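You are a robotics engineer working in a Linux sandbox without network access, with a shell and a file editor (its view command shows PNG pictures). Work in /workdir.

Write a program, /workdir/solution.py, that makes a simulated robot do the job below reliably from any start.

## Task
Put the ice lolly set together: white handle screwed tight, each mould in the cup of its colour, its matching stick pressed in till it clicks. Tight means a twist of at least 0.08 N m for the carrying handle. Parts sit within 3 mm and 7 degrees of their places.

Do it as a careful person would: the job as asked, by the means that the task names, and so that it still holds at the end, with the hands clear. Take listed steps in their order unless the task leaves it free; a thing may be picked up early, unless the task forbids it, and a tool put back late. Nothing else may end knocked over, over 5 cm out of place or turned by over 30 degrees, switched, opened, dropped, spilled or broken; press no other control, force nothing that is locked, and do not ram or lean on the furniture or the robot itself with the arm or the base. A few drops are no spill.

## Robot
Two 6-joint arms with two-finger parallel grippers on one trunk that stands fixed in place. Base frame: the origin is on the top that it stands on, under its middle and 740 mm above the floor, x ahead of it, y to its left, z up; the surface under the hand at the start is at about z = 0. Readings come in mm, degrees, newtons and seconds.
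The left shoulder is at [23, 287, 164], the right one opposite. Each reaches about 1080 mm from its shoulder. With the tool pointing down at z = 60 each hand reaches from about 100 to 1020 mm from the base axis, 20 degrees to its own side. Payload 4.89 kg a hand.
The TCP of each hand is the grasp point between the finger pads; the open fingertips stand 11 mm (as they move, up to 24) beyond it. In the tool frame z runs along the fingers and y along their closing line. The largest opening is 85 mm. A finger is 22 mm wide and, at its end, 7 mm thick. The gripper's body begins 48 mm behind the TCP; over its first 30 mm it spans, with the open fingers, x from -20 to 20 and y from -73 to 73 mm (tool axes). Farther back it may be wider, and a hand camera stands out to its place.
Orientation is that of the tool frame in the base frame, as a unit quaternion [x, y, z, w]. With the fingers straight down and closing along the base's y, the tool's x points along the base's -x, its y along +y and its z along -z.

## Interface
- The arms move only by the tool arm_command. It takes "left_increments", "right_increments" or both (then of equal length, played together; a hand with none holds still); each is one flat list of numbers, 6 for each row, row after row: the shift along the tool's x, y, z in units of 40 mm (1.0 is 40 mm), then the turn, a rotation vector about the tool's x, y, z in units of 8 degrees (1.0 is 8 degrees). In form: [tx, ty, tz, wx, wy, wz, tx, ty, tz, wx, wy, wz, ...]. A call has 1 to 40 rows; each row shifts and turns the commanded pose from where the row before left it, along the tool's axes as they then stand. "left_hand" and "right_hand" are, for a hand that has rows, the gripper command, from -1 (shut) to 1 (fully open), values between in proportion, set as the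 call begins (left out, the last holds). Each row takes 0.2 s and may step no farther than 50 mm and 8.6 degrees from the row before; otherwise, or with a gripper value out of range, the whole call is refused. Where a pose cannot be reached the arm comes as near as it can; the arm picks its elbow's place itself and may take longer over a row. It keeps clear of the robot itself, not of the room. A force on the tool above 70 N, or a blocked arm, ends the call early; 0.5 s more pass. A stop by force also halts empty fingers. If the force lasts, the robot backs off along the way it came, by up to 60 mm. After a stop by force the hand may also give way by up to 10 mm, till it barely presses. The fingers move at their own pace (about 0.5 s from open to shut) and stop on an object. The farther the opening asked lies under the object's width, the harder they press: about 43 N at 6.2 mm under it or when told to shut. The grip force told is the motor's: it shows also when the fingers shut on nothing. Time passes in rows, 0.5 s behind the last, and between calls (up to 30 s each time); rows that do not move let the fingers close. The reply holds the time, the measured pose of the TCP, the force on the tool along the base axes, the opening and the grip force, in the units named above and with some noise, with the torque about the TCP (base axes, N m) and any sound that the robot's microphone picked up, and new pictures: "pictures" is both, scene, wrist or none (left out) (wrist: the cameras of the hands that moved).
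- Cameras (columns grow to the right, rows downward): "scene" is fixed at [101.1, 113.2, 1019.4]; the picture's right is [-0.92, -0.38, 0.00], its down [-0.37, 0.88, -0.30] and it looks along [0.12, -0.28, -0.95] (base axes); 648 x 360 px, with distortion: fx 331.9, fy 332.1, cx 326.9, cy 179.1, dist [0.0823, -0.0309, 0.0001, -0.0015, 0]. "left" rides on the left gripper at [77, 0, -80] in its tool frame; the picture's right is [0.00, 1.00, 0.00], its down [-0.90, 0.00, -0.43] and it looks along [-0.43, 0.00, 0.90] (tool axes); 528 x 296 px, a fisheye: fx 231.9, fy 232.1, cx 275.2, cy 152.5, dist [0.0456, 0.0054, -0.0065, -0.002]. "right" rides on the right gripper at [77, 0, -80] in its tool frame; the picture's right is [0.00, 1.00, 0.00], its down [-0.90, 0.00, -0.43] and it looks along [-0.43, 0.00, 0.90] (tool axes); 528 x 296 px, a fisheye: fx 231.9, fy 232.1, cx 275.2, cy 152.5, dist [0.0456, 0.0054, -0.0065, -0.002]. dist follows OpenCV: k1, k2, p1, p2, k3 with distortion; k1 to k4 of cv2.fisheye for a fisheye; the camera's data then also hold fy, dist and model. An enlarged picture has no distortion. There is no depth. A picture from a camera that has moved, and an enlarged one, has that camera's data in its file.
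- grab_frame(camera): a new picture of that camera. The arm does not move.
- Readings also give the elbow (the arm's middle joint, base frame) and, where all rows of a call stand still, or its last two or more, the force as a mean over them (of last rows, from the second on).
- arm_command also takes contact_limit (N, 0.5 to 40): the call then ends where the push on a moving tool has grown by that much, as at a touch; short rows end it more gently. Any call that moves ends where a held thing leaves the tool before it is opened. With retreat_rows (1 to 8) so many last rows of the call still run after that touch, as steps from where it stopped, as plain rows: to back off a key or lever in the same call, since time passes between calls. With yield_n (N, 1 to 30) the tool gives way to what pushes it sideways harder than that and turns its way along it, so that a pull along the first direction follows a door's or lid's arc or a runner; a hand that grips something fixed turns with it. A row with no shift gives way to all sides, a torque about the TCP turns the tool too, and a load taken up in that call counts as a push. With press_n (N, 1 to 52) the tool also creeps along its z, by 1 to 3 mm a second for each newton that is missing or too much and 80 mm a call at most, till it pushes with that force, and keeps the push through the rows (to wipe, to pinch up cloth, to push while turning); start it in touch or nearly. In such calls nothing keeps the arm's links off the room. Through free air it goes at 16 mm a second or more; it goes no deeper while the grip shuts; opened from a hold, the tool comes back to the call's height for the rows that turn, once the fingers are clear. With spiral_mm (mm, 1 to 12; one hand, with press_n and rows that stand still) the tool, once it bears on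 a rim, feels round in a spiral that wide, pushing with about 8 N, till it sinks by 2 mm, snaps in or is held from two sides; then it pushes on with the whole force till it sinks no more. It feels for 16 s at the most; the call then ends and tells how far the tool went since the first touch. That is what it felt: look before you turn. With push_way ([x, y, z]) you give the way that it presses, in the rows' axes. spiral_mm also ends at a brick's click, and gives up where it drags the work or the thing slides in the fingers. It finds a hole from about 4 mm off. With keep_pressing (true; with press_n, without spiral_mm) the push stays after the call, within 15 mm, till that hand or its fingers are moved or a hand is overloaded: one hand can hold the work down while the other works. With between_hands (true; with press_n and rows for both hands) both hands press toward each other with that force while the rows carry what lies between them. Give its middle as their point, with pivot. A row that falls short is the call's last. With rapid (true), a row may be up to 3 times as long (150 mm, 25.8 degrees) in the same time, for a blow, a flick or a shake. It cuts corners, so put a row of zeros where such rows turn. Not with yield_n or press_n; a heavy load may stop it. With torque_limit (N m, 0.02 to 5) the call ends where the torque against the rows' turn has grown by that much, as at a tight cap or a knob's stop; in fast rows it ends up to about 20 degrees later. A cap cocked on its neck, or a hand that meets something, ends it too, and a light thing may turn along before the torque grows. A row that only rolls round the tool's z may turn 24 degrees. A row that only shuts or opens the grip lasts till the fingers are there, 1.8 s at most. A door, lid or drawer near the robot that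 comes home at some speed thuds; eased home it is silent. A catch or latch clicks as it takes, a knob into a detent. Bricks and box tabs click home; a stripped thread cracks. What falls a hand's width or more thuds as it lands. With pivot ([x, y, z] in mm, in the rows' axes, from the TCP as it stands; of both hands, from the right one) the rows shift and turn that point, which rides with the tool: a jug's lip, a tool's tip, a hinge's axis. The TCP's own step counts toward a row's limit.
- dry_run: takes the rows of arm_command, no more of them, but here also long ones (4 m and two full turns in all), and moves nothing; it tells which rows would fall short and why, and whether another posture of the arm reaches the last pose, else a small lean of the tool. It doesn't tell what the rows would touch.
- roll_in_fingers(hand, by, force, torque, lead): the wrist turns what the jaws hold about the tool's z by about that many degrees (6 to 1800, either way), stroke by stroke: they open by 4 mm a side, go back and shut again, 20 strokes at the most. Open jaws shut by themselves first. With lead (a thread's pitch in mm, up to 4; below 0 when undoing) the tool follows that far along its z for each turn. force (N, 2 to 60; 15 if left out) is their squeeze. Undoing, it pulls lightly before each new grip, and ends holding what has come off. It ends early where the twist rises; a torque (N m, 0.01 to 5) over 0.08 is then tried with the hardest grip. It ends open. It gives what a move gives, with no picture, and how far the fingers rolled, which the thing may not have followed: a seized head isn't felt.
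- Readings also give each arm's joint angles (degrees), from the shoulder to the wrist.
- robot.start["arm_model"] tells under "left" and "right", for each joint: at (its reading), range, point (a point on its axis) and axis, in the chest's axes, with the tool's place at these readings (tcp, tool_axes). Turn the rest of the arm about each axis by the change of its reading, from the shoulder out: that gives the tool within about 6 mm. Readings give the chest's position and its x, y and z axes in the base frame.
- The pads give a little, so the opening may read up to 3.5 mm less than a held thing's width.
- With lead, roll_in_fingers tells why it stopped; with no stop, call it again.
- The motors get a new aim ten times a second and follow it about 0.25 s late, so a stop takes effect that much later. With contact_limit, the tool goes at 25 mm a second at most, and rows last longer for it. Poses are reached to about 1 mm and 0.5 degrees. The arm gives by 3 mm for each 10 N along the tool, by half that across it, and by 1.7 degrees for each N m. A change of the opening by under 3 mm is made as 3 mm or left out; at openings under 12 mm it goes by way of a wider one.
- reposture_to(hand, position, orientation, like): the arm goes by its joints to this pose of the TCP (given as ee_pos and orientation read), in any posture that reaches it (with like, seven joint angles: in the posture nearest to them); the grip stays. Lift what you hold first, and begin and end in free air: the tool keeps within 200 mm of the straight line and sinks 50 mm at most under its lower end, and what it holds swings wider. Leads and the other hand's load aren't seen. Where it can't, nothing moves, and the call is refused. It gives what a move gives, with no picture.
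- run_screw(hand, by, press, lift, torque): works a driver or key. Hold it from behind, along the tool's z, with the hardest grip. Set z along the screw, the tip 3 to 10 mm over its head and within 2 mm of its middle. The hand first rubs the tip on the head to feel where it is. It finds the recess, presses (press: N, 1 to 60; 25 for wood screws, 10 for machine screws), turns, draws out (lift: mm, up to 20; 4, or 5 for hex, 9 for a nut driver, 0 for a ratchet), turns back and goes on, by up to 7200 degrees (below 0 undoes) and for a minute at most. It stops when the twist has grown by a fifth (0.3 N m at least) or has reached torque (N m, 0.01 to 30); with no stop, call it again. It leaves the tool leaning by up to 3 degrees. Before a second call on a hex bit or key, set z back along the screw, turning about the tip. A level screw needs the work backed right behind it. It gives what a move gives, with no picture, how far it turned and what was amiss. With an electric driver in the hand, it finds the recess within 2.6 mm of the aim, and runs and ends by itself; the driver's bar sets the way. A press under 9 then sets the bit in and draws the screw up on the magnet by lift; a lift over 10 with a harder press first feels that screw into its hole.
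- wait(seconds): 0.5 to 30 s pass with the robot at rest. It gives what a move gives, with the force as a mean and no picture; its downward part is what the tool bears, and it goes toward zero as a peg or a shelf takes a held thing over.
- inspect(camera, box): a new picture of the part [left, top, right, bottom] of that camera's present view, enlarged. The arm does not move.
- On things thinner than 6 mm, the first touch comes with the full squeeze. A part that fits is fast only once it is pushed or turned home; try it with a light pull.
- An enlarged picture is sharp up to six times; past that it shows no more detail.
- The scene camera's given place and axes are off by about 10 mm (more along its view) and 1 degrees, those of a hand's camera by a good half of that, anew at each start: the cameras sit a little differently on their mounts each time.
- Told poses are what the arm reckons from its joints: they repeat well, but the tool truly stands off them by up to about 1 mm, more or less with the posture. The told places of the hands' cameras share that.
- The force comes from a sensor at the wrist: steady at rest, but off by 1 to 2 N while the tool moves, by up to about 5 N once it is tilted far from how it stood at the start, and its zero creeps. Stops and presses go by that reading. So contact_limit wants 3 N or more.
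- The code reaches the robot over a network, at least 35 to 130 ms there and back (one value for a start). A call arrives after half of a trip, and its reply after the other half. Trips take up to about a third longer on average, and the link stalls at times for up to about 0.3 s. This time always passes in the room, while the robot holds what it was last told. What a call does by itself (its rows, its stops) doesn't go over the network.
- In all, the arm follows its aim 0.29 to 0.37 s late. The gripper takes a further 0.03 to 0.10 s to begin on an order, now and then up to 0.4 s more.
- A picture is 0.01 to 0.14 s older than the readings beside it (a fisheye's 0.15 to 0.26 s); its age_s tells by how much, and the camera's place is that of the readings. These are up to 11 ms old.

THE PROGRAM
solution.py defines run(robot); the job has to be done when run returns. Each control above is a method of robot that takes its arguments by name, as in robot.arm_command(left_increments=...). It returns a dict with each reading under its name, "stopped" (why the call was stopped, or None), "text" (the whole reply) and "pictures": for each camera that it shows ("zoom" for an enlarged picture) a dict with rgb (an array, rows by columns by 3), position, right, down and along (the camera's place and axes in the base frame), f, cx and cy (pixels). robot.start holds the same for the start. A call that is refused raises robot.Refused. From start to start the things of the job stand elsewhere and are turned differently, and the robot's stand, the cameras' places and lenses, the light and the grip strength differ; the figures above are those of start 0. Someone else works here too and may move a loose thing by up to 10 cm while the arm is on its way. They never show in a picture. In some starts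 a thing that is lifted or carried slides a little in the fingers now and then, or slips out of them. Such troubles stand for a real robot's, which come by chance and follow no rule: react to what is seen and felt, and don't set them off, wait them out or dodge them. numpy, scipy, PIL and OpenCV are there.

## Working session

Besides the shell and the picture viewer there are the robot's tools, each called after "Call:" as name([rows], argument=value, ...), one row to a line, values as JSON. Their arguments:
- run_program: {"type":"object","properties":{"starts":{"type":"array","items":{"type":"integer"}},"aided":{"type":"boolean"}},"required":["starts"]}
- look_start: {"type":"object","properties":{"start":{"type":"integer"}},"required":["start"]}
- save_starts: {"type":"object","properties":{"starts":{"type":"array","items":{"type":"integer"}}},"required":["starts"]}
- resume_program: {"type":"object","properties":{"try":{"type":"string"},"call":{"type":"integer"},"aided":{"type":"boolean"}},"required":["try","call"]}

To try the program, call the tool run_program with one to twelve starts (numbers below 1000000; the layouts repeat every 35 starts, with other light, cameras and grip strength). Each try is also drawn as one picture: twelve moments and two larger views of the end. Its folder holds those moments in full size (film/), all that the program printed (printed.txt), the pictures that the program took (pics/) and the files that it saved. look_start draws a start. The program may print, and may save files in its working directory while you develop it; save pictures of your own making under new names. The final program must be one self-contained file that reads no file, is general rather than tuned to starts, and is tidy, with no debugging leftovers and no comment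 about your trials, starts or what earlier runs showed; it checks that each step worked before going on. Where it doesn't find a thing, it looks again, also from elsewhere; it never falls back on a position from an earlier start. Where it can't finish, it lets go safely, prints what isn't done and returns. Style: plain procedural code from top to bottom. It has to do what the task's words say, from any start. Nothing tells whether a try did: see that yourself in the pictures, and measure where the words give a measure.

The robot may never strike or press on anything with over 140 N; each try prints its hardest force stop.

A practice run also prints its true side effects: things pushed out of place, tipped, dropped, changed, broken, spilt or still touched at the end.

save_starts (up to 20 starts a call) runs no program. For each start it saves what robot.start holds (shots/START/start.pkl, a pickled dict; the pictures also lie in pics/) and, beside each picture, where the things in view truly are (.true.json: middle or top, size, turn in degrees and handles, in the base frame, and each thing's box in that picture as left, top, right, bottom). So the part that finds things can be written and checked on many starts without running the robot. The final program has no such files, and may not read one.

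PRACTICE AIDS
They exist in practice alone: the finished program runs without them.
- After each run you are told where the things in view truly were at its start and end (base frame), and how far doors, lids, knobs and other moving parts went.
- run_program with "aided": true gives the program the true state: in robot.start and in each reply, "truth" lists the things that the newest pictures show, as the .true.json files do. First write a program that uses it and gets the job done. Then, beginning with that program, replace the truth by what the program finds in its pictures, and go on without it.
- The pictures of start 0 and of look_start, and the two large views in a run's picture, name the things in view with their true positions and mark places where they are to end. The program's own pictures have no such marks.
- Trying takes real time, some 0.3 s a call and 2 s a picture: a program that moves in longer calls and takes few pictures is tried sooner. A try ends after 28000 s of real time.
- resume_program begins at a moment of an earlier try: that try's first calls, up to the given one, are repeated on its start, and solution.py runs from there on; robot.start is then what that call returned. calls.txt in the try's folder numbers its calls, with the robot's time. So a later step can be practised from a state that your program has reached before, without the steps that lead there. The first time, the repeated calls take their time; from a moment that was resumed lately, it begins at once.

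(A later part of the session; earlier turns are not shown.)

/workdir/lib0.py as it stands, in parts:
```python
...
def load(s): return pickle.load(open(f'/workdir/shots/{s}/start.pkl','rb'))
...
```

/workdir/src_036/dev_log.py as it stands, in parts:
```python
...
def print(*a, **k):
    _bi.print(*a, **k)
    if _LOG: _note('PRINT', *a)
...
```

Call:
run_program(starts=[258,259,260,261,262,263,264,265,266,267,268,269])

```text
start 258: the program ran to its end; ended at 935 s after 481 calls; force stops 0; side effects: none; picture: runs/036_start258/film.png
truly, at the start (base frame, mm): lolly stand middle [190.0, 8.0, 19.0], turned 82.0 degrees; yellow lolly mould middle [142.0, 192.0, 41.0], turned 23.0 degrees; green lolly mould middle [354.0, -87.0, 41.0], turned -102.0 degrees; orange lolly mould middle [370.0, 170.0, 41.0], turned -172.0 degrees; pink lolly mould middle [216.0, 214.0, 41.0], turned -148.0 degrees; blue lolly mould middle [312.0, 201.0, 41.0], turned 6.0 degrees; purple lolly mould middle [348.0, 278.0, 41.0], turned -23.0 degrees; carrying handle middle [153.0, 297.0, 16.0], turned 0.0 degrees; yellow lolly stick middle [446.0, 118.0, 24.0], turned -105.0 degrees; green lolly stick middle [143.0, -159.0, 24.0], turned 97.0 degrees; orange lolly stick middle [212.0, -315.0, 23.0], turned 46.0 degrees; pink lolly stick middle [476.0, -116.0, 23.0], turned -40.0 degrees; blue lolly stick middle [416.0, 14.0, 24.0], turned -147.0 degrees; purple lolly stick middle [462.0, -226.0, 23.0], turned -115.0 degrees; leaflet middle [609.0, 15.0, 133.0], turned -90.0 degrees; stick holder middle [310.0, -200.0, 31.0], turned -90.0 degrees
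truly, at the end (base frame, mm): lolly stand middle [192.0, 7.0, 19.0], turned 82.0 degrees; yellow lolly mould middle [201.0, 66.0, 49.0], turned 33.0 degrees; green lolly mould middle [144.0, 44.0, 49.0], turned 173.0 degrees; orange lolly mould middle [136.0, -16.0, 49.0], turned -61.0 degrees; pink lolly mould middle [183.0, -53.0, 49.0], turned 46.0 degrees; blue lolly mould middle [239.0, -31.0, 49.0], turned -113.0 degrees; purple lolly mould middle [248.0, 29.0, 49.0], turned -108.0 degrees; carrying handle middle [192.0, 7.0, 86.0], turned -165.0 degrees; yellow lolly stick middle [201.0, 66.0, 85.0], turned -99.0 degrees; green lolly stick middle [144.0, 44.0, 85.0], turned -99.0 degrees; orange lolly stick middle [136.0, -16.0, 85.0], turned -98.0 degrees; pink lolly stick middle [183.0, -53.0, 85.0], turned 81.0 degrees; blue lolly stick middle [239.0, -31.0, 85.0], turned 82.0 degrees; purple lolly stick middle [248.0, 29.0, 85.0], turned 82.0 degrees; stick holder middle [310.0, -200.0, 31.0], turned -90.0 degrees; small lemon half middle [350.0, 410.0, 18.0], turned -90.0 degrees
white handle: the white handle has to be taken anew
The set is put together.

start 259: the program ran to its end; ended at 1022 s after 524 calls; force stops 0; side effects: none; picture: runs/036_start259/film.png
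truly, at the start (base frame, mm): lolly stand middle [300.0, -35.0, 19.0], turned -90.0 degrees; yellow lolly mould middle [386.0, 244.0, 41.0], turned -88.0 degrees; green lolly mould middle [347.0, 161.0, 41.0], turned -128.0 degrees; orange lolly mould middle [451.0, 111.0, 41.0], turned -91.0 degrees; pink lolly mould middle [270.0, 99.0, 41.0], turned -171.0 degrees; blue lolly mould middle [262.0, 220.0, 41.0], turned -89.0 degrees; purple lolly mould middle [195.0, 119.0, 41.0], turned 63.0 degrees; carrying handle middle [483.0, -97.0, 15.0], turned -20.0 degrees; yellow lolly stick middle [148.0, -49.0, 24.0], turned 113.0 degrees; green lolly stick middle [213.0, -352.0, 24.0], turned 153.0 degrees; orange lolly stick middle [189.0, -145.0, 24.0], turned -12.0 degrees; pink lolly stick middle [355.0, -381.0, 24.0], turned 172.0 degrees; blue lolly stick middle [441.0, -29.0, 23.0], turned 72.0 degrees; purple lolly stick middle [152.0, -225.0, 24.0], turned 56.0 degrees; leaflet middle [613.0, 15.0, 133.0], turned -89.0 degrees; small lemon half middle [350.0, 360.0, 18.0], turned -90.0 degrees
truly, at the end (base frame, mm): lolly stand middle [300.0, -34.0, 19.0], turned -90.0 degrees; yellow lolly mould middle [300.0, -94.0, 49.0], turned 140.0 degrees; green lolly mould middle [352.0, -64.0, 49.0], turned -169.0 degrees; orange lolly mould middle [351.0, -4.0, 49.0], turned -66.0 degrees; pink lolly mould middle [299.0, 26.0, 49.0], turned -9.0 degrees; blue lolly mould middle [248.0, -5.0, 49.0], turned 15.0 degrees; purple lolly mould middle [248.0, -65.0, 49.0], turned -110.0 degrees; carrying handle middle [300.0, -34.0, 86.0], turned 45.0 degrees; yellow lolly stick middle [300.0, -94.0, 85.0], turned -89.0 degrees; green lolly stick middle [352.0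, -64.0, 85.0], turned 90.0 degrees; orange lolly stick middle [351.0, -4.0, 85.0], turned 90.0 degrees; pink lolly stick middle [299.0, 26.0, 85.0], turned -89.0 degrees; blue lolly stick middle [248.0, -5.0, 85.0], turned -89.0 degrees; purple lolly stick middle [248.0, -65.0, 85.0], turned -89.0 degrees; stick holder middle [310.0, -250.0, 31.0], turned -90.0 degrees; small lemon half middle [350.0, 360.0, 18.0], turned -90.0 degrees
pink mould: the left hand did not arrive (stopped in row 5 (left hand): the held thing left the tool; the commanded pose is now the measured one)
yellow stick: the left hand did not arrive (stopped in row 14 (left hand): the held thing left the tool; the commanded pose is now the measured one)
The set is put together.

start 260: the program ran to its end; ended at 861 s after 432 calls; force stops 0; side effects: none; picture: runs/036_start260/film.png
truly, at the start (base frame, mm): lolly stand middle [300.0, 15.0, 19.0], turned -90.0 degrees; yellow lolly mould middle [142.0, 10.0, 41.0], turned -44.0 degrees; green lolly mould middle [460.0, 66.0, 41.0], turned -32.0 degrees; orange lolly mould middle [270.0, 204.0, 41.0], turned -43.0 degrees; pink lolly mould middle [307.0, 341.0, 41.0], turned 19.0 degrees; blue lolly mould middle [85.0, 188.0, 41.0], turned 41.0 degrees; purple lolly mould middle [398.0, 151.0, 41.0], turned -45.0 degrees; carrying handle middle [457.0, -85.0, 16.0], turned -139.0 degrees; yellow lolly stick middle [123.0, -135.0, 24.0], turned 164.0 degrees; green lolly stick middle [119.0, -246.0, 24.0], turned 145.0 degrees; orange lolly stick middle [287.0, -157.0, 57.0], turned -89.0 degrees; pink lolly stick middle [457.0, -277.0, 24.0], turned -167.0 degrees; blue lolly stick middle [328.0, -330.0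, 23.0], turned 180.0 degrees; purple lolly stick middle [209.0, -343.0, 24.0], turned -71.0 degrees; leaflet middle [615.0, 26.0, 133.0], turned -90.0 degrees; stick holder middle [287.0, -193.0, 31.0], turned -89.0 degrees
truly, at the end (base frame, mm): lolly stand middle [300.0, 14.0, 19.0], turned -91.0 degrees; yellow lolly mould middle [298.0, -46.0, 49.0], turned 77.0 degrees; green lolly mould middle [352.0, -17.0, 49.0], turned -110.0 degrees; orange lolly mould middle [352.0, 43.0, 49.0], turned -78.0 degrees; pink lolly mould middle [301.0, 73.0, 49.0], turned 2.0 degrees; blue lolly mould middle [249.0, 45.0, 49.0], turned 164.0 degrees; purple lolly mould middle [247.0, -16.0, 49.0], turned 104.0 degrees; carrying handle middle [300.0, 14.0, 86.0], turned -166.0 degrees; yellow lolly stick middle [298.0, -46.0, 85.0], turned 89.0 degrees; green lolly stick middle [352.0, -17.0, 85.0], turned 89.0 degrees; orange lolly stick middle [352.0, 43.0, 85.0], turned -93.0 degrees; pink lolly stick middle [301.0, 73.0, 85.0], turned -91.0 degrees; blue lolly stick middle [249.0, 45.0, 85.0], turned -91.0 degrees; purple lolly stick middle [247.0, -16.0, 85.0], turned -91.0 degrees; small lemon half middle [350.0, 410.0, 18.0], turned -90.0 degrees; stick holder middle [287.0, -193.0, 31.0], turned -89.0 degrees
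The set is put together.

start 261: the program ran to its end; ended at 1151 s after 567 calls; force stops 0; side effects: none; picture: runs/036_start261/film.png
truly, at the start (base frame, mm): lolly stand middle [260.0, -37.0, 19.0], turned -167.0 degrees; yellow lolly mould middle [282.0, 150.0, 41.0], turned 142.0 degrees; green lolly mould middle [460.0, 121.0, 41.0], turned 163.0 degrees; orange lolly mould middle [487.0, 227.0, 41.0], turned -90.0 degrees; pink lolly mould middle [250.0, 252.0, 41.0], turned 84.0 degrees; blue lolly mould middle [352.0, 288.0, 41.0], turned 92.0 degrees; purple lolly mould middle [35.0, 199.0, 41.0], turned 129.0 degrees; carrying handle middle [357.0, 163.0, 16.0], turned -90.0 degrees; yellow lolly stick middle [387.0, -240.0, 57.0], turned -90.0 degrees; green lolly stick middle [243.0, -311.0, 57.0], turned -90.0 degrees; orange lolly stick middle [163.0, -272.0, 24.0], turned -66.0 degrees; pink lolly stick middle [464.0, -354.0, 23.0], turned -154.0 degrees; blue lolly stick middle [448.0, -80.0, 24.0], turned 59.0 degrees; purple lolly stick middle [315.0, -360.0, 23.0], turned 123.0 degrees; leaflet middle [598.0, -56.0, 133.0], turned -90.0 degrees; stick holder middle [315.0, -275.0, 31.0], turned -90.0 degrees
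truly, at the end (base frame, mm): lolly stand middle [261.0, -37.0, 19.0], turned -167.0 degrees; yellow lolly mould middle [203.0, -50.0, 49.0], turned 156.0 degrees; green lolly mould middle [243.0, -95.0, 49.0], turned -109.0 degrees; orange lolly mould middle [302.0, -80.0, 49.0], turned 37.0 degrees; pink lolly mould middle [631.0, 338.0, 17.0], turned 11.0 degrees; blue lolly mould middle [278.0, 20.0, 49.0], turned 36.0 degrees; purple lolly mould middle [220.0, 8.0, 49.0], turned 88.0 degrees; carrying handle middle [261.0, -37.0, 86.0], turned -180.0 degrees; yellow lolly stick middle [203.0, -50.0, 85.0], turned -168.0 degrees; green lolly stick middle [243.0, -95.0, 85.0], turned -167.0 degrees; orange lolly stick middle [302.0, -80.0, 85.0], turned 13.0 degrees; pink lolly stick middle [464.0, -354.0, 23.0], turned -154.0 degrees; blue lolly stick middle [278.0, 20.0, 85.0], turned -167.0 degrees; purple lolly stick middle [220.0, 8.0, 85.0], turned -167.0 degrees; stick holder middle [315.0, -276.0, 31.0], turned -90.0 degrees; small lemon half middle [350.0, 360.0, 18.0], turned -90.0 degrees
pink mould: the left hand did not arrive (stopped in row 24 (left hand): the held thing left the tool; the commanded pose is now the measured one)
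blue mould: the left hand did not arrive (stopped in row 22 (left hand): the held thing left the tool; the commanded pose is now the measured one)
pink mould: no way to take hold of the pink mould
pink mould: no way to take hold of the pink mould
pink mould: no way to take hold of the pink mould
pink mould: no way to take hold of the pink mould
pink mould: no way to take hold of the pink mould
pink mould: no way to take hold of the pink mould
pink mould: no way to take hold of the pink mould
Not done: pink mould, pink stick

start 262: the program ran to its end; ended at 813 s after 431 calls; force stops 0; side effects: none; picture: runs/036_start262/film.png
truly, at the start (base frame, mm): lolly stand middle [308.0, 5.0, 19.0], turned -88.0 degrees; yellow lolly mould middle [140.0, 203.0, 41.0], turned -56.0 degrees; green lolly mould middle [480.0, 135.0, 41.0], turned -174.0 degrees; orange lolly mould middle [281.0, 152.0, 41.0], turned 2.0 degrees; pink lolly mould middle [175.0, 136.0, 41.0], turned 115.0 degrees; blue lolly mould middle [472.0, 241.0, 41.0], turned 164.0 degrees; purple lolly mould middle [118.0, 25.0, 41.0], turned -146.0 degrees; carrying handle middle [355.0, 290.0, 16.0], turned 66.0 degrees; yellow lolly stick middle [423.0, 69.0, 24.0], turned 168.0 degrees; green lolly stick middle [131.0, -157.0, 24.0], turned -99.0 degrees; orange lolly stick middle [321.0, -165.0, 57.0], turned -88.0 degrees; pink lolly stick middle [136.0, -224.0, 23.0], turned -178.0 degrees; blue lolly stick middle [458.0, -8.0, 24.0], turned -28.0 degrees; purple lolly stick middle [290.0, -297.0, 23.0], turned 89.0 degrees; leaflet middle [609.0, 15.0, 133.0], turned -90.0 degrees; stick holder middle [323.0, -201.0, 31.0], turned -88.0 degrees
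truly, at the end (base frame, mm): lolly stand middle [307.0, 6.0, 19.0], turned -87.0 degrees; yellow lolly mould middle [310.0, -53.0, 49.0], turned 136.0 degrees; green lolly mould middle [360.0, -22.0, 49.0], turned 87.0 degrees; orange lolly mould middle [357.0, 39.0, 49.0], turned -28.0 degrees; pink lolly mould middle [304.0, 67.0, 49.0], turned 161.0 degrees; blue lolly mould middle [253.0, 34.0, 49.0], turned -156.0 degrees; purple lolly mould middle [257.0, -26.0, 49.0], turned 84.0 degrees; carrying handle middle [307.0, 6.0, 86.0], turned 48.0 degrees; yellow lolly stick middle [310.0, -53.0, 85.0], turned 93.0 degrees; green lolly stick middle [360.0, -22.0, 85.0], turned -88.0 degrees; orange lolly stick middle [357.0, 39.0, 85.0], turned 92.0 degrees; pink lolly stick middle [304.0, 67.0, 85.0], turned -87.0 degrees; blue lolly stick middle [253.0, 34.0, 85.0], turned -87.0 degrees; purple lolly stick middle [257.0, -26.0, 85.0], turned -87.0 degrees; stick holder middle [323.0, -201.0, 31.0], turned -88.0 degrees; small lemon half middle [350.0, 410.0, 18.0], turned -90.0 degrees
The set is put together.

start 263: the program ran to its end; ended at 833 s after 433 calls; force stops 0; side effects: none; picture: runs/036_start263/film.png
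truly, at the start (base frame, mm): lolly stand middle [281.0, -44.0, 19.0], turned -25.0 degrees; yellow lolly mould middle [286.0, 207.0, 41.0], turned 62.0 degrees; green lolly mould middle [191.0, 266.0, 41.0], turned -5.0 degrees; orange lolly mould middle [379.0, 142.0, 41.0], turned 11.0 degrees; pink lolly mould middle [307.0, 122.0, 41.0], turned -77.0 degrees; blue lolly mould middle [385.0, 248.0, 41.0], turned 129.0 degrees; purple lolly mould middle [100.0, 44.0, 41.0], turned 79.0 degrees; carrying handle middle [229.0, 139.0, 16.0], turned -151.0 degrees; yellow lolly stick middle [281.0, -391.0, 24.0], turned 92.0 degrees; green lolly stick middle [473.0, -145.0, 24.0], turned -61.0 degrees; orange lolly stick middle [192.0, -221.0, 24.0], turned 143.0 degrees; pink lolly stick middle [381.0, -397.0, 24.0], turned -10.0 degrees; blue lolly stick middle [212.0, -340.0, 23.0], turned -153.0 degrees; purple lolly stick middle [305.0, -242.0, 57.0], turned -99.0 degrees; leaflet middle [609.0, -35.0, 133.0], turned -90.0 degrees; stick holder middle [371.0, -289.0, 31.0], turned -99.0 degrees
truly, at the end (base frame, mm): lolly stand middle [281.0, -44.0, 19.0], turned -32.0 degrees; yellow lolly mould middle [332.0, -76.0, 49.0], turned -172.0 degrees; green lolly mould middle [334.0, -16.0, 49.0], turned 98.0 degrees; orange lolly mould middle [283.0, 17.0, 49.0], turned -90.0 degrees; pink lolly mould middle [230.0, -12.0, 49.0], turned -115.0 degrees; blue lolly mould middle [227.0, -73.0, 49.0], turned 131.0 degrees; purple lolly mould middle [279.0, -104.0, 49.0], turned 103.0 degrees; carrying handle middle [281.0, -44.0, 86.0], turned 103.0 degrees; yellow lolly stick middle [332.0, -76.0, 85.0], turned 148.0 degrees; green lolly stick middle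 [334.0, -16.0, 85.0], turned 148.0 degrees; orange lolly stick middle [283.0, 17.0, 85.0], turned 149.0 degrees; pink lolly stick middle [230.0, -12.0, 85.0], turned -32.0 degrees; blue lolly stick middle [227.0, -73.0, 85.0], turned -32.0 degrees; purple lolly stick middle [279.0, -104.0, 85.0], turned 148.0 degrees; stick holder middle [371.0, -289.0, 31.0], turned -99.0 degrees; small lemon half middle [350.0, 360.0, 18.0], turned -90.0 degrees
The set is put together.

start 264: the program ran to its end; ended at 810 s after 429 calls; force stops 0; side effects: none; picture: runs/036_start264/film.png
truly, at the start (base frame, mm): lolly stand middle [329.0, -6.0, 19.0], turned -162.0 degrees; yellow lolly mould middle [398.0, 249.0, 41.0], turned -115.0 degrees; green lolly mould middle [14.0, 185.0, 41.0], turned -109.0 degrees; orange lolly mould middle [162.0, 204.0, 41.0], turned 147.0 degrees; pink lolly mould middle [160.0, 104.0, 41.0], turned 136.0 degrees; blue lolly mould middle [375.0, 166.0, 41.0], turned 6.0 degrees; purple lolly mould middle [236.0, 208.0, 41.0], turned 53.0 degrees; carrying handle middle [326.0, 293.0, 16.0], turned 102.0 degrees; yellow lolly stick middle [332.0, -164.0, 57.0], turned -90.0 degrees; green lolly stick middle [433.0, -236.0, 24.0], turned 87.0 degrees; orange lolly stick middle [115.0, -189.0, 24.0], turned 39.0 degrees; pink lolly stick middle [332.0, -236.0, 57.0], turned -90.0 degrees; blue lolly stick middle [225.0, -350.0, 23.0], turned -128.0 degrees; purple lolly stick middle [138.0, -55.0, 23.0], turned 13.0 degrees; leaflet middle [561.0, 23.0, 133.0], turned -89.0 degrees; stick holder middle [260.0, -200.0, 31.0], turned -90.0 degrees
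truly, at the end (base frame, mm): lolly stand middle [329.0, -5.0, 19.0], turned -161.0 degrees; yellow lolly mould middle [272.0, -24.0, 49.0], turned -43.0 degrees; green lolly mould middle [318.0, -64.0, 49.0], turned 100.0 degrees; orange lolly mould middle [374.0, -45.0, 49.0], turned 18.0 degrees; pink lolly mould middle [385.0, 14.0, 49.0], turned 81.0 degrees; blue lolly mould middle [342.0, 53.0, 49.0], turned -24.0 degrees; purple lolly mould middle [284.0, 34.0, 49.0], turned 70.0 degrees; carrying handle middle [329.0, -5.0, 86.0], turned 34.0 degrees; yellow lolly stick middle [272.0, -24.0, 85.0], turned -161.0 degrees; green lolly stick middle [318.0, -64.0, 85.0], turned 19.0 degrees; orange lolly stick middle [374.0, -45.0, 85.0], turned 19.0 degrees; pink lolly stick middle [385.0, 14.0, 85.0], turned 19.0 degrees; blue lolly stick middle [342.0, 53.0, 85.0], turned -161.0 degrees; purple lolly stick middle [284.0, 34.0, 85.0], turned -162.0 degrees; small lemon half middle [300.0, 410.0, 18.0], turned -90.0 degrees; stick holder middle [260.0, -200.0, 31.0], turned -90.0 degrees
The set is put together.

start 265: the program ran to its end; ended at 900 s after 444 calls; force stops 0; side effects: none; picture: runs/036_start265/film.png
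truly, at the start (base frame, mm): lolly stand middle [300.0, 15.0, 19.0], turned -90.0 degrees; yellow lolly mould middle [246.0, 147.0, 41.0], turned 85.0 degrees; green lolly mould middle [337.0, 179.0, 41.0], turned -72.0 degrees; orange lolly mould middle [436.0, 227.0, 41.0], turned 119.0 degrees; pink lolly mould middle [220.0, 302.0, 41.0], turned -164.0 degrees; blue lolly mould middle [161.0, 182.0, 41.0], turned -171.0 degrees; purple lolly mould middle [314.0, 247.0, 41.0], turned 63.0 degrees; carrying handle middle [437.0, 5.0, 16.0], turned -145.0 degrees; yellow lolly stick middle [307.0, -337.0, 24.0], turned -147.0 degrees; green lolly stick middle [135.0, -213.0, 24.0], turned -98.0 degrees; orange lolly stick middle [455.0, -244.0, 24.0], turned 130.0 degrees; pink lolly stick middle [478.0, -157.0, 24.0], turned -38.0 degrees; blue lolly stick middle [192.0, -314.0, 24.0], turned 125.0 degrees; purple lolly stick middle [176.0, -5.0, 24.0], turned 90.0 degrees; leaflet middle [610.0, 21.0, 133.0], turned -89.0 degrees; stick holder middle [314.0, -198.0, 31.0], turned -89.0 degrees
truly, at the end (base frame, mm): lolly stand middle [300.0, 15.0, 19.0], turned -92.0 degrees; yellow lolly mould middle [298.0, -44.0, 49.0], turned -46.0 degrees; green lolly mould middle [351.0, -16.0, 49.0], turned -136.0 degrees; orange lolly mould middle [353.0, 43.0, 49.0], turned 104.0 degrees; pink lolly mould middle [302.0, 75.0, 49.0], turned -24.0 degrees; blue lolly mould middle [249.0, 46.0, 49.0], turned -25.0 degrees; purple lolly mould middle [246.0, -13.0, 49.0], turned -144.0 degrees; carrying handle middle [300.0, 15.0, 86.0], turned 26.0 degrees; yellow lolly stick middle [298.0, -44.0, 85.0], turned 89.0 degrees; green lolly stick middle [351.0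, -16.0, 85.0], turned 88.0 degrees; orange lolly stick middle [353.0, 43.0, 85.0], turned 89.0 degrees; pink lolly stick middle [302.0, 75.0, 85.0], turned -91.0 degrees; blue lolly stick middle [249.0, 46.0, 85.0], turned -91.0 degrees; purple lolly stick middle [246.0, -13.0, 85.0], turned -92.0 degrees; stick holder middle [314.0, -198.0, 31.0], turned -89.0 degrees; small lemon half middle [350.0, 410.0, 18.0], turned -90.0 degrees
The set is put together.

start 266: the program ran to its end; ended at 875 s after 448 calls; force stops 0; side effects: none; picture: runs/036_start266/film.png
truly, at the start (base frame, mm): lolly stand middle [285.0, 15.0, 19.0], turned -85.0 degrees; yellow lolly mould middle [468.0, 220.0, 41.0], turned -85.0 degrees; green lolly mould middle [429.0, -30.0, 41.0], turned 102.0 degrees; orange lolly mould middle [259.0, 240.0, 41.0], turned -144.0 degrees; pink lolly mould middle [145.0, 293.0, 41.0], turned -47.0 degrees; blue lolly mould middle [382.0, 332.0, 41.0], turned -124.0 degrees; purple lolly mould middle [107.0, 198.0, 41.0], turned -53.0 degrees; carrying handle middle [440.0, 73.0, 16.0], turned -124.0 degrees; yellow lolly stick middle [151.0, -230.0, 24.0], turned 66.0 degrees; green lolly stick middle [133.0, -147.0, 24.0], turned 143.0 degrees; orange lolly stick middle [239.0, -334.0, 24.0], turned -72.0 degrees; pink lolly stick middle [364.0, -316.0, 24.0], turned 76.0 degrees; blue lolly stick middle [469.0, -198.0, 23.0], turned 59.0 degrees; purple lolly stick middle [238.0, 167.0, 24.0], turned 162.0 degrees; stick holder middle [310.0, -200.0, 31.0], turned -90.0 degrees; small lemon half middle [350.0, 410.0, 18.0], turned -90.0 degrees
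truly, at the end (base frame, mm): lolly stand middle [286.0, 15.0, 19.0], turned -88.0 degrees; yellow lolly mould middle [287.0, -44.0, 49.0], turned 53.0 degrees; green lolly mould middle [339.0, -14.0, 49.0], turned -167.0 degrees; orange lolly mould middle [338.0, 47.0, 49.0], turned 126.0 degrees; pink lolly mould middle [283.0, 75.0, 49.0], turned 99.0 degrees; blue lolly mould middle [233.0, 44.0, 49.0], turned -117.0 degrees; purple lolly mould middle [234.0, -16.0, 49.0], turned 64.0 degrees; carrying handle middle [286.0, 15.0, 86.0], turned -178.0 degrees; yellow lolly stick middle [287.0, -44.0, 85.0], turned -88.0 degrees; green lolly stick middle [339.0, -14.0, 85.0], turned -88.0 degrees; orange lolly stick middle [338.0, 47.0, 85.0], turned -88.0 degrees; pink lolly stick middle [283.0, 75.0, 85.0], turned -89.0 degrees; blue lolly stick middle [233.0, 44.0, 85.0], turned -88.0 degrees; purple lolly stick middle [234.0, -16.0, 85.0], turned 92.0 degrees; stick holder middle [310.0, -200.0, 31.0], turned -90.0 degrees; small lemon half middle [350.0, 410.0, 18.0], turned -90.0 degrees
The set is put together.

start 267: the program ran to its end; ended at 1132 s after 543 calls; force stops 0; side effects: none; picture: runs/036_start267/film.png
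truly, at the start (base frame, mm): lolly stand middle [294.0, -39.0, 19.0], turned -88.0 degrees; yellow lolly mould middle [428.0, 4.0, 41.0], turned 38.0 degrees; green lolly mould middle [136.0, -112.0, 41.0], turned -65.0 degrees; orange lolly mould middle [167.0, 83.0, 41.0], turned 87.0 degrees; pink lolly mould middle [284.0, 173.0, 41.0], turned 136.0 degrees; blue lolly mould middle [411.0, 102.0, 41.0], turned -128.0 degrees; purple lolly mould middle [455.0, -142.0, 41.0], turned -29.0 degrees; carrying handle middle [418.0, -73.0, 16.0], turned -144.0 degrees; yellow lolly stick middle [147.0, -204.0, 24.0], turned 32.0 degrees; green lolly stick middle [238.0, -286.0, 57.0], turned -90.0 degrees; orange lolly stick middle [386.0, -394.0, 24.0], turned -106.0 degrees; pink lolly stick middle [450.0, -232.0, 24.0], turned 131.0 degrees; blue lolly stick middle [158.0, -281.0, 24.0], turned 22.0 degrees; purple lolly stick middle [171.0, -9.0, 24.0], turned 32.0 degrees; leaflet middle [609.0, -35.0, 133.0], turned -90.0 degrees; stick holder middle [310.0, -250.0, 31.0], turned -90.0 degrees
truly, at the end (base frame, mm): lolly stand middle [293.0, -39.0, 19.0], turned -88.0 degrees; yellow lolly mould middle [296.0, -99.0, 49.0], turned 124.0 degrees; green lolly mould middle [346.0, -67.0, 49.0], turned -43.0 degrees; orange lolly mould middle [344.0, -7.0, 49.0], turned 150.0 degrees; pink lolly mould middle [292.0, 22.0, 49.0], turned -79.0 degrees; blue lolly mould middle [240.0, -11.0, 49.0], turned -14.0 degrees; purple lolly mould middle [242.0, -70.0, 49.0], turned -21.0 degrees; carrying handle middle [293.0, -39.0, 86.0], turned 17.0 degrees; yellow lolly stick middle [296.0, -99.0, 85.0], turned -88.0 degrees; green lolly stick middle [346.0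, -67.0, 85.0], turned 92.0 degrees; orange lolly stick middle [344.0, -7.0, 85.0], turned -88.0 degrees; pink lolly stick middle [292.0, 22.0, 85.0], turned -88.0 degrees; blue lolly stick middle [240.0, -11.0, 85.0], turned 92.0 degrees; purple lolly stick middle [242.0, -70.0, 85.0], turned 92.0 degrees; stick holder middle [310.0, -250.0, 31.0], turned -90.0 degrees; small lemon half middle [350.0, 360.0, 18.0], turned -90.0 degrees
green mould: the green mould has left the left hand
blue mould: the left hand did not arrive (stopped in row 4 (left hand): the held thing left the tool; the commanded pose is now the measured one)
blue stick: the blue stick is not where it was
The set is put together.

start 268: the program ran to its end; ended at 817 s after 432 calls; force stops 0; side effects: none; picture: runs/036_start268/film.png
truly, at the start (base frame, mm): lolly stand middle [218.0, -44.0, 19.0], turned 29.0 degrees; yellow lolly mould middle [373.0, 283.0, 41.0], turned 84.0 degrees; green lolly mould middle [148.0, 137.0, 41.0], turned 163.0 degrees; orange lolly mould middle [483.0, 228.0, 41.0], turned 179.0 degrees; pink lolly mould middle [373.0, 95.0, 41.0], turned -93.0 degrees; blue lolly mould middle [258.0, 183.0, 41.0], turned 169.0 degrees; purple lolly mould middle [362.0, 166.0, 41.0], turned -158.0 degrees; carrying handle middle [465.0, 63.0, 15.0], turned 155.0 degrees; yellow lolly stick middle [382.0, -214.0, 57.0], turned -90.0 degrees; green lolly stick middle [466.0, -323.0, 24.0], turned -66.0 degrees; orange lolly stick middle [439.0, -51.0, 24.0], turned 97.0 degrees; pink lolly stick middle [467.0, -129.0, 24.0], turned 80.0 degrees; blue lolly stick middle [207.0, -370.0, 23.0], turned -141.0 degrees; purple lolly stick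 middle [365.0, -358.0, 24.0], turned 82.0 degrees; leaflet middle [609.0, -35.0, 133.0], turned -90.0 degrees; stick holder middle [310.0, -250.0, 31.0], turned -90.0 degrees
truly, at the end (base frame, mm): lolly stand middle [217.0, -43.0, 19.0], turned 30.0 degrees; yellow lolly mould middle [269.0, -14.0, 49.0], turned 178.0 degrees; green lolly mould middle [217.0, 16.0, 49.0], turned 27.0 degrees; orange lolly mould middle [165.0, -13.0, 49.0], turned 73.0 degrees; pink lolly mould middle [165.0, -74.0, 49.0], turned -126.0 degrees; blue lolly mould middle [217.0, -103.0, 49.0], turned -162.0 degrees; purple lolly mould middle [269.0, -73.0, 49.0], turned -92.0 degrees; carrying handle middle [217.0, -43.0, 86.0], turned -9.0 degrees; yellow lolly stick middle [269.0, -14.0, 85.0], turned 29.0 degrees; green lolly stick middle [217.0, 16.0, 85.0], turned 30.0 degrees; orange lolly stick middle [165.0, -13.0, 85.0], turned -150.0 degrees; pink lolly stick middle [165.0, -74.0, 85.0], turned -150.0 degrees; blue lolly stick middle [217.0, -103.0, 85.0], turned -150.0 degrees; purple lolly stick middle [269.0, -73.0, 85.0], turned 30.0 degrees; stick holder middle [310.0, -250.0, 31.0], turned -90.0 degrees; small lemon half middle [350.0, 360.0, 18.0], turned -90.0 degrees
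The set is put together.

start 269: the program ran to its end; ended at 849 s after 442 calls; force stops 0; side effects: none; picture: runs/036_start269/film.png
truly, at the start (base frame, mm): lolly stand middle [269.0, -39.0, 19.0], turned -3.0 degrees; yellow lolly mould middle [378.0, 229.0, 41.0], turned 139.0 degrees; green lolly mould middle [202.0, 290.0, 41.0], turned -145.0 degrees; orange lolly mould middle [54.0, 109.0, 41.0], turned -25.0 degrees; pink lolly mould middle [194.0, 106.0, 41.0], turned -66.0 degrees; blue lolly mould middle [345.0, 109.0, 41.0], turned 109.0 degrees; purple lolly mould middle [208.0, 218.0, 41.0], turned 150.0 degrees; carrying handle middle [472.0, 29.0, 16.0], turned -114.0 degrees; yellow lolly stick middle [129.0, -92.0, 24.0], turned -82.0 degrees; green lolly stick middle [131.0, -297.0, 24.0], turned 164.0 degrees; orange lolly stick middle [122.0, -7.0, 24.0], turned -176.0 degrees; pink lolly stick middle [459.0, -54.0, 23.0], turned 7.0 degrees; blue lolly stick middle [267.0, -364.0, 24.0], turned 153.0 degrees; purple lolly stick middle [481.0, -115.0, 23.0], turned 79.0 degrees; leaflet middle [613.0, 0.0, 133.0], turned -88.0 degrees; stick holder middle [309.0, -235.0, 31.0], turned -95.0 degrees
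truly, at the end (base frame, mm): lolly stand middle [270.0, -40.0, 19.0], turned -3.0 degrees; yellow lolly mould middle [330.0, -43.0, 49.0], turned -24.0 degrees; green lolly mould middle [303.0, 11.0, 49.0], turned 171.0 degrees; orange lolly mould middle [242.0, 14.0, 49.0], turned 8.0 degrees; pink lolly mould middle [210.0, -38.0, 49.0], turned 6.0 degrees; blue lolly mould middle [238.0, -91.0, 49.0], turned -137.0 degrees; purple lolly mould middle [297.0, -94.0, 49.0], turned -53.0 degrees; carrying handle middle [270.0, -40.0, 86.0], turned -153.0 degrees; yellow lolly stick middle [330.0, -43.0, 85.0], turned 177.0 degrees; green lolly stick middle [303.0, 11.0, 85.0], turned 178.0 degrees; orange lolly stick middle [242.0, 14.0, 85.0], turned 178.0 degrees; pink lolly stick middle [210.0, -38.0, 85.0], turned -3.0 degrees; blue lolly stick middle [238.0, -91.0, 85.0], turned -2.0 degrees; purple lolly stick middle [297.0, -94.0, 85.0], turned -2.0 degrees; stick holder middle [309.0, -235.0, 31.0], turned -95.0 degrees; small lemon half middle [350.0, 360.0, 18.0], turned -90.0 degrees
The set is put together.
```

View /workdir/runs/036_start261/film.png

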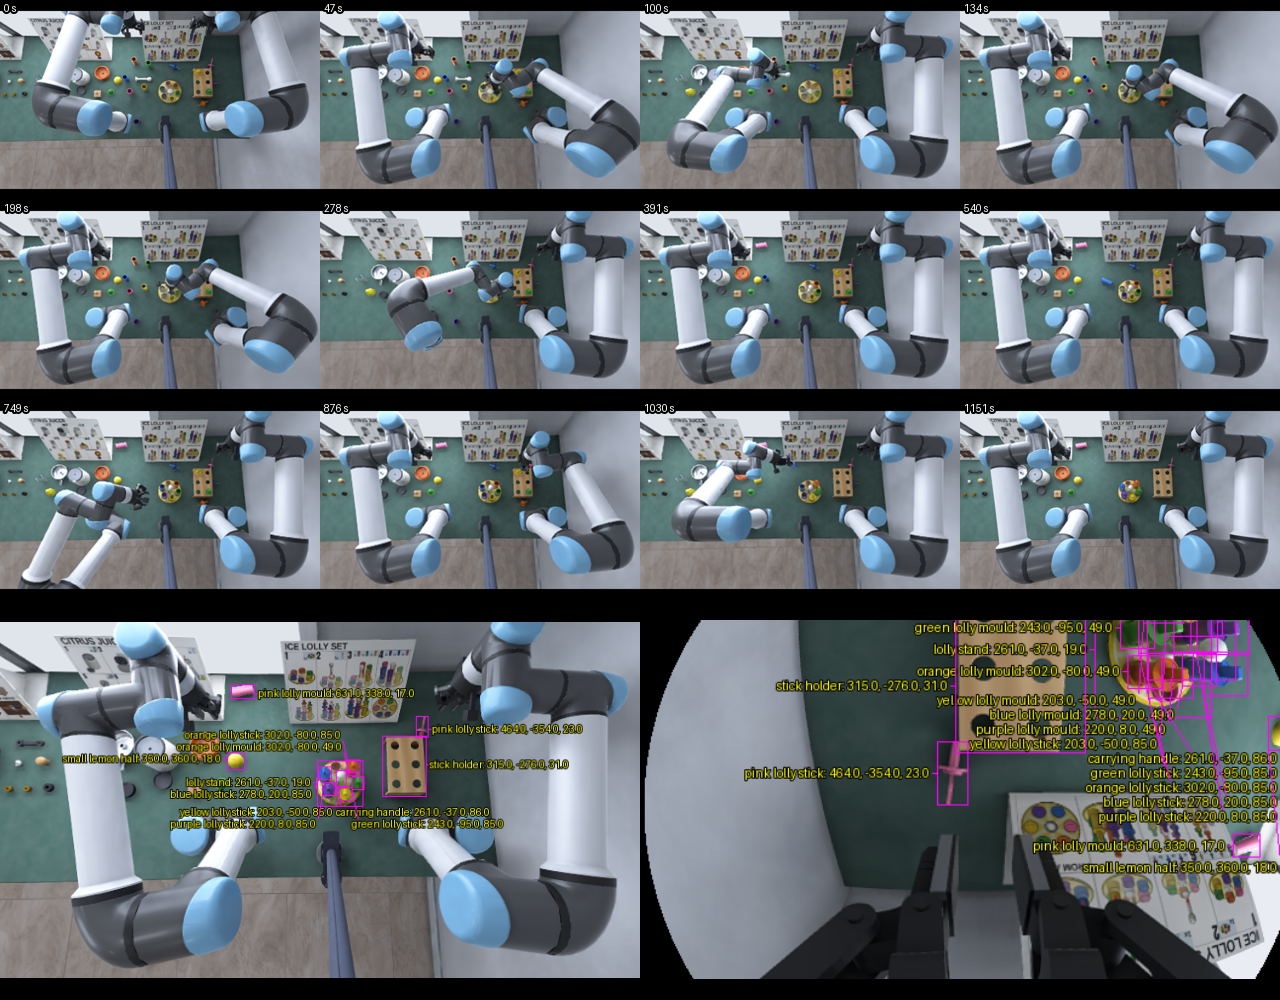

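```bash
cd /workdir; ls runs/036_start261/pics | tr '\n' ' ' | cut -c1-3000; cat t27.py; sed -n '/^def find_furniture/,/^def blobs/p' src/b_find.py
```

```text
000_left.json 000_left.png 000_right.json 000_right.png 000_scene.json 000_scene.png 006_left.json 006_left.png 008_left.json 008_left.png 011_left.json 011_left.png 013_left.json 013_left.png 017_right.json 017_right.png 020_right.json 020_right.png 023_right.json 023_right.png 025_right.json 025_right.png 028_zoom.json 028_zoom.png 030_zoom.json 030_zoom.png 034_zoom.json 034_zoom.png 037_zoom.json 037_zoom.png 044_zoom.json 044_zoom.png 057_zoom.json 057_zoom.png 065_zoom.json 065_zoom.png 068_zoom.json 068_zoom.png 070_zoom.json 070_zoom.png 122_zoom.json 122_zoom.png 129_zoom.json 129_zoom.png 136_zoom.json 136_zoom.png 138_zoom.json 138_zoom.png 140_zoom.json 140_zoom.png 148_zoom.json 148_zoom.png 153_zoom.json 153_zoom.png 160_zoom.json 160_zoom.png 162_zoom.json 162_zoom.png 164_zoom.json 164_zoom.png 172_zoom.json 172_zoom.png 177_zoom.json 177_zoom.png 184_zoom.json 184_zoom.png 186_zoom.json 186_zoom.png 188_zoom.json 188_zoom.png 196_zoom.json 196_zoom.png 201_zoom.json 201_zoom.png 208_zoom.json 208_zoom.png 214_left.json 214_left.png 216_left.json 216_left.png 218_left.json 218_left.png 220_left.json 220_left.png 224_right.json 224_right.png 226_right.json 226_right.png 228_right.json 228_right.png 230_right.json 230_right.png 237_zoom.json 237_zoom.png 243_zoom.json 243_zoom.png 249_left.json 249_left.png 251_left.json 251_left.png 253_left.json 253_left.png 255_left.json 255_left.png 259_right.json 259_right.png 261_right.json 261_right.png 263_right.json 263_right.png 265_right.json 265_right.png 272_zoom.json 272_zoom.png 278_zoom.json 278_zoom.png 280_zoom.json 280_zoom.png 282_zoom.json 282_zoom.png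 290_zoom.json 290_zoom.png 294_left.json 294_left.png 296_left.json 296_left.png 298_left.json 298_left.png 301_left.json 301_left.png 304_right.json 304_right.png 306_right.json 306_right.png 308_right.json 308_right.png 310_right.json 310_right.png 317_zoom.json 317_zoom.png 327_zoom.json 327_zoom.png 335_zoom.json 335_zoom.png 337_zoom.json 337_zoom.png 339_zoom.json 339_zoom.png 346_zoom.json 346_zoom.png 351_right.json 351_right.png 353_right.json 353_right.png 355_right.json 355_right.png 357_right.json 357_right.png 360_left.json 360_left.png 362_left.json 362_left.png 364_left.json 364_left.png 367_left.json 367_left.png 370_left.json 370_left.png 372_left.json 372_left.png 374_left.json 374_left.png 376_left.json 376_left.png 379_right.json 379_right.png 382_right.json 382_right.png 384_right.json 384_right.png 386_right.json 386_right.png 389_right.json 389_right.png 391_right.json 391_right.png 393_right.json 393_right.png 395_right.json 395_right.png 399_left.json 399_left.png 401_left.json 401_left.png 403_left.json 403_left.png 405_left.json 405_left.png 408_left.json 408_left.png 410_left.json 410_left.png 413_left.json 413_left.png 415_left.json 415_left.png 418_right.json 418_right.png 420_right.json 420_right.png 422_right.json 422_right.png 424_right.json 424_right.png 427_right.json 427_right.png 429_right.json
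# Monte Carlo: one part moved by <=100 mm (mode m) or dropped anywhere (mode d); can it be assembled?
src=open('t12.py').read(); exec(src[:src.index("def one(s)")])
choose_grasp=_choose
def trial(a):
    seed,mode=a; rng=np.random.default_rng(seed); s=lib0.starts()[seed%len(lib0.starts())]
    st=lib0.load(s); now.clear(); now.update(st); load_arms(st); things.clear(); held.clear(); done.clear(); load_cameras(st)
    for k in setbacks: setbacks[k]=0
    STAT.update(car=[],rows=0,pics=0,notes=[],tr=0); T=truth_things(lib0.truth(s)); t0=time.time()
    things.update(room=np.eye(4), leaflet=shift(455) @ turn(y=36)); things.update(T); things['walls']=shift(760,min(-540,json.load(open('edges.json'))[str(s)])-7)
    for h in HANDS: setq(h,solve(h,[PARK[h]])[0][0]); now[h+'_width']=40
    if 'stand' not in T: return None
    k=0 if (mode=='m' and rng.random()<0.6) else rng.integers(13); name=PARTS[k]
    if name not in T: return None
    for n in PARTS[:k]: done.add(n); things[n]=place(n)
    del things[name]
    for _ in range(200):
        if mode=='m':
            a,r=rng.uniform(0,6.283),rng.uniform(40,100); P=shift(r*np.cos(a),r*np.sin(a))@T[name]
            if kind(name)=='stick' and P[2,2]>0.9: return None
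        else:
            tilt,h={'mould':(88,16.5),'stick':(108.5,23.5),'handle':(91,16)}[kind(name)]
            P=shift(rng.uniform(80,560),rng.uniform(-480,340),h)@turn(z=rng.uniform(0,360))@turn(y=tilt)
        S=part_spheres(name); c=apply(P,S[:,:3])
        if min((distance_to(n,p,c)-S[:,3]).min() for n,p in things.items())>0 and min((np.hypot(c[:,0]-60,np.abs(c[:,1])-420)-S[:,3]).min(),999)>75: break
    else: return None
    things[name]=P; log=[]
    for i in range(4):
        try: assemble(Stub(),name); break
        except Failed as e:
            log.append(str(e).replace(name,'X')); setbacks[name]+=1
            for h in HANDS: raise_hand(Stub(),h,200)
    ok=name in done
    return ok,f"{seed} L{s} {'ok ' if ok else 'BAD'} {name} {np.round(P[:3,3])} axis {np.round(P[:3,2],1)} {time.time()-t0:.0f}s {log}" if log else ''
if __name__=='__main__':
    from multiprocessing import Pool
    with Pool(2) as p:
        R=[]
        for r in p.imap(trial,[(i,sys.argv[1]) for i in (range(int(sys.argv[2]),int(sys.argv[3])) if len(sys.argv)==4 else map(int,sys.argv[2:]))]):
            if r: R.append(r[0]); r[1] and print(r[1][:230],flush=True)
        print(sum(R),len(R))
def find_furniture(views):
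    """Finds what the arms have to keep clear of: the stick holder, the leaflet and the wall by the table's edge."""
    border = np.sign(RING[::4]) * np.minimum(np.abs(RING[::4]) * 1.5, 1)
    pattern = [("wood", *(way * [66 - 8 * sign, 104 - 8 * sign]), 60, sign) for way in border for sign in (1, -1)]
    holder, score = scan(views, pattern, range(0, 180, 6))
    if score > 0.4:
        things["holder"] = fit(views, "holder", holder, ON_TABLE)
    pattern = [("table", -5 * sign, y, 0, sign) for y in range(-200, 201, 25) for sign in (1, -1)]
    pattern += [("table", 0.73 * z, side * (210 + 6 * sign), z, sign)
                for z in (10, 30, 50) for side in (1, -1) for sign in (1, -1)]
    leaflet, score = scan(views, pattern, range(-6, 7))
    if score > 0.3:
        things["leaflet"] = leaflet @ turn(y=36)
    pattern = [("table", x, y, 0, np.sign(y)) for x in range(-150, 151, 30) for y in (30, 6, -6, -30)]
    edge, score = scan(views, pattern, [0])
    if score > 0.3 and edge[1, 3] < -500:
        things["walls"] = shift(things["walls"][0, 3], edge[1, 3] - 7)


def behind_leaflet(points):
    """How far points lie behind the leaflet's face, whose pictures are not to be taken for parts."""
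    behind, aside, _ = apply(inv(things["leaflet"]), points).T
    return np.where(np.abs(aside) < 215, behind, -np.inf)


def blobs(views, colour):
```

```bash
cd /workdir && python - <<'EOF'
import cv2,numpy as np,json
fs=['360_left','370_left','399_left','408_left']
ims=[cv2.resize(cv2.imread(f'runs/036_start261/pics/{f}.png'),None,fx=1.25,fy=1.25) for f in fs]
cv2.imwrite('tmp_a.png',np.vstack([np.hstack(ims[:2]),np.hstack(ims[2:])]))
print(json.load(open('runs/036_start261/pics/360_left.json')))
EOF
cat src/b_camera.py; sed -n 1,37p src/b_find.py; cat edges.json
```

```text
{'position': [329.9, 270.1, 440.7], 'right': [-0.0133, 0.9912, -0.1311], 'down': [0.9957, 0.0011, -0.092], 'along': [-0.0911, -0.1319, -0.9871], 'f': 231.9, 'cx': 275.2, 'cy': 152.5, 'fy': 232.1, 'dist': [0.0456, 0.0054, -0.0065, -0.002], 'model': 'fisheye', 'age_s': 0.206}


# ---------------------------------------------------------------- pictures

# Hue, how far it may be off, least and greatest saturation, least brightness.
TINTS = {"yellow": (58, 17, 0.42, 2, 0.12), "green": (112, 24, 0.34, 2, 0.06), "orange": (20, 17, 0.55, 2, 0.1),
         "pink": (333, 32, 0.22, 2, 0.1), "blue": (215, 18, 0.42, 2, 0.08), "purple": (265, 28, 0.28, 2, 0.08),
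         "white": (0, 999, -1, 0.13, 0.35), "wood": (34, 10, 0.22, 0.56, 0.2), "table": (162, 28, 0.11, 0.38, 0.08)}
TABLE_RGB = np.array([0.76, 1.0, 0.94])


def camera_pose(view):
    return view["told"] @ cameras[view["hand"]]["mount"]


def project(view, points):
    """The pixels that show points of the base frame."""
    local = apply(inv(camera_pose(view)), points)
    off_axis = np.maximum(np.hypot(local[..., 0], local[..., 1]), 1e-9)
    if view["dist"] is None:
        spread = off_axis / np.maximum(local[..., 2], 1.0)
    else:
        theta = np.minimum(np.arctan2(off_axis, local[..., 2]), 1.4)
        spread = theta * np.polyval([*view["dist"][::-1], 1], theta ** 2)
    return local[..., :2] * (spread / off_axis)[..., None] * view["focal"] + view["centre"]


def in_sight(view, points):
    """Whether the camera can see points past the top of the stick holder."""
    if "holder" not in things:
        return np.ones(points.shape[:-1], bool)
    underside, _, _, _, *half_size, _, _ = SHAPES["holder"][0]
    from_top = inv(things["holder"] @ shift(z=underside))
    eye, local = (from_top @ camera_pose(view))[:3, 3], apply(from_top, points)
    crossing = local + (eye - local) * local[..., 2:] / (local[..., 2:] - eye[2])
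    return (local[..., 2] > 0) | (np.abs(crossing[..., :2]) > half_size).any(axis=-1)


def make_view(hand, data):
    return {"hand": hand, "rgb": data["rgb"], "told": frame(data["position"], data["along"], data["right"]),
            "dist": data.get("dist"), "focal": np.array([data["f"], data.get("fy", data["f"])]),
            "centre": np.array([data["cx"], data["cy"]])}


def load_cameras(start):
    for hand in HANDS:
        view = make_view(hand, start["pictures"][hand])
        on_tool = inv(tool_pose(hand)) @ view["told"]
        cameras[hand] = {"lens": view, "on tool": on_tool, "mount": np.eye(4), "gains": np.ones(3)}


def wide_view(robot, hand):
    return make_view(hand, robot.grab_frame(camera=hand)["pictures"][hand])


def close_view(robot, hand, points, margin=0):
    """An enlarged picture that holds the points, with a margin in mm round them."""
    lens = cameras[hand]["lens"]
    points = np.vstack([points + margin * way for way in np.vstack([np.eye(3), -np.eye(3)])])
    pixels = project({**lens, "told": tool_pose(hand) @ cameras[hand]["on tool"]}, points)
    size = np.array(lens["rgb"].shape[1::-1])
    middle = np.clip((pixels.min(axis=0) + pixels.max(axis=0)) / 2, 30, size - 30)
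    half = np.ptp(pixels, axis=0).max() / 2 + 12
    box = [*np.maximum(middle - half, 0), *np.minimum(middle + half, size)]
    return make_view(hand, robot.inspect(camera=hand, box=[int(side) for side in box])["pictures"]["zoom"])


def balance_colours(hand, views):
    """Takes out a camera's colour cast, by the colour of the table."""
    rgb = np.vstack([cv2.blur(view["rgb"], (3, 3)) for view in views])
    hue, saturation, value = cv2.split(cv2.cvtColor(rgb.astype(np.float32) / 255, cv2.COLOR_RGB2HSV))
    table = np.median(rgb[(np.abs(hue - 160) < 40) & (np.abs(saturation - 0.3) < 0.2) & (value > 0.15)], axis=0)
    cameras[hand]["gains"] = TABLE_RGB * table[1] / table


def tint(view, colour):
    """How surely each pixel has a colour, from -1 to 1."""
    if "hsv" not in view:
        rgb = np.where(view["rgb"] > 250, 1, view["rgb"] * cameras[view["hand"]]["gains"] / 255).astype(np.float32)
        view["smooth"] = cv2.GaussianBlur(rgb, (0, 0), 1.0 if view["dist"] is None else 0.5)
        view["hsv"] = cv2.split(cv2.cvtColor(view["smooth"], cv2.COLOR_RGB2HSV))
    if colour not in view:
        hue, saturation, value = view["hsv"]
        middle, half, palest, deepest, darkest = TINTS[colour]
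        margins = [(half - np.abs((hue - middle + 180) % 360 - 180)) / 12, (saturation - palest) / 0.12,
                   (deepest - saturation) / 0.1, (value - darkest) / 0.08]
        view[colour] = np.clip(np.min(margins, axis=0), -1, 1)
    return view[colour]


def read_at(image, pixels):
    """The image's values at the pixels (rows, columns, 2); NaN outside of it."""
    return cv2.remap(image, pixels.astype(np.float32), None, cv2.INTER_LINEAR, borderValue=(np.nan,) * 4)


# ---------------------------------------------------------------- finding things

# How a part comes to rest: its axis's tilt and the height of its middle.
RESTS = {"mould": [(0, 41), (88, 16.5), (180, 41)], "stick": [(108.5, 23.5), (0, 57)], "handle": [(91, 16), (0, 60)]}


def evidence(views, colour, points):
    """From -1 to 1: how well the views agree that the points (rows, columns, 3) lie in a thing of that colour."""
    total, count = 0, 1
    for view in views:
        if ("votes", colour) not in view:
            votes = np.select([tint(view, colour) > 0, tint(view, "table") > 0], [1, -1], -0.25)
            view["votes", colour] = votes.astype(np.float32)
        value = np.nan_to_num(read_at(view["votes", colour], project(view, points))) * in_sight(view, points)
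        total, count = total + value, count + np.abs(value)
    return total / count


def scan(views, pattern, yaws):
    """The pose on the table at which a pattern of (colour, x, y, z, weight) matches best, and how well."""
    step = 3
    x, y = np.meshgrid(np.arange(-30, 690, step), np.arange(-780, 480, step), indexing="ij")
    maps = {(colour, z): cv2.blur(evidence(views, colour, np.dstack([x, y, 0 * x + z])), (3, 3))
            for colour, z in {(row[0], row[3]) for row in pattern}}
    best, pose = -np.inf, None
    for yaw in yaws:
        total = 0
        for colour, dx, dy, z, weight in pattern:
            dx, dy = turn(z=yaw)[:2, :2] @ [dx, dy] / step
            total += weight * cv2.warpAffine(maps[colour, z], np.array([[1, 0, -dy], [0, 1, -dx]]), x.shape[::-1])
        if total.max() > best:
            best, pose = total.max(), shift(x.flat[total.argmax()], y.flat[total.argmax()]) @ turn(z=yaw)
    return pose, best / sum(row[4] > 0 for row in pattern)


{"0": -665, "1": -550, "2": -560, "3": -530, "5": -610, "6": -535, "7": -605, "8": -530, "9": -605, "10": -540, "11": -575, "12": -545, "13": -600, "14": -600, "15": -525, "16": -570, "17": -560, "18": -630, "19": -540, "20": -535, "21": -555, "22": -600, "23": -585, "24": -570, "25": -560, "26": -655, "27": -495, "28": -565, "29": -540, "30": -555, "31": -530, "32": -540, "33": -570, "34": -625, "39": -535}
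```

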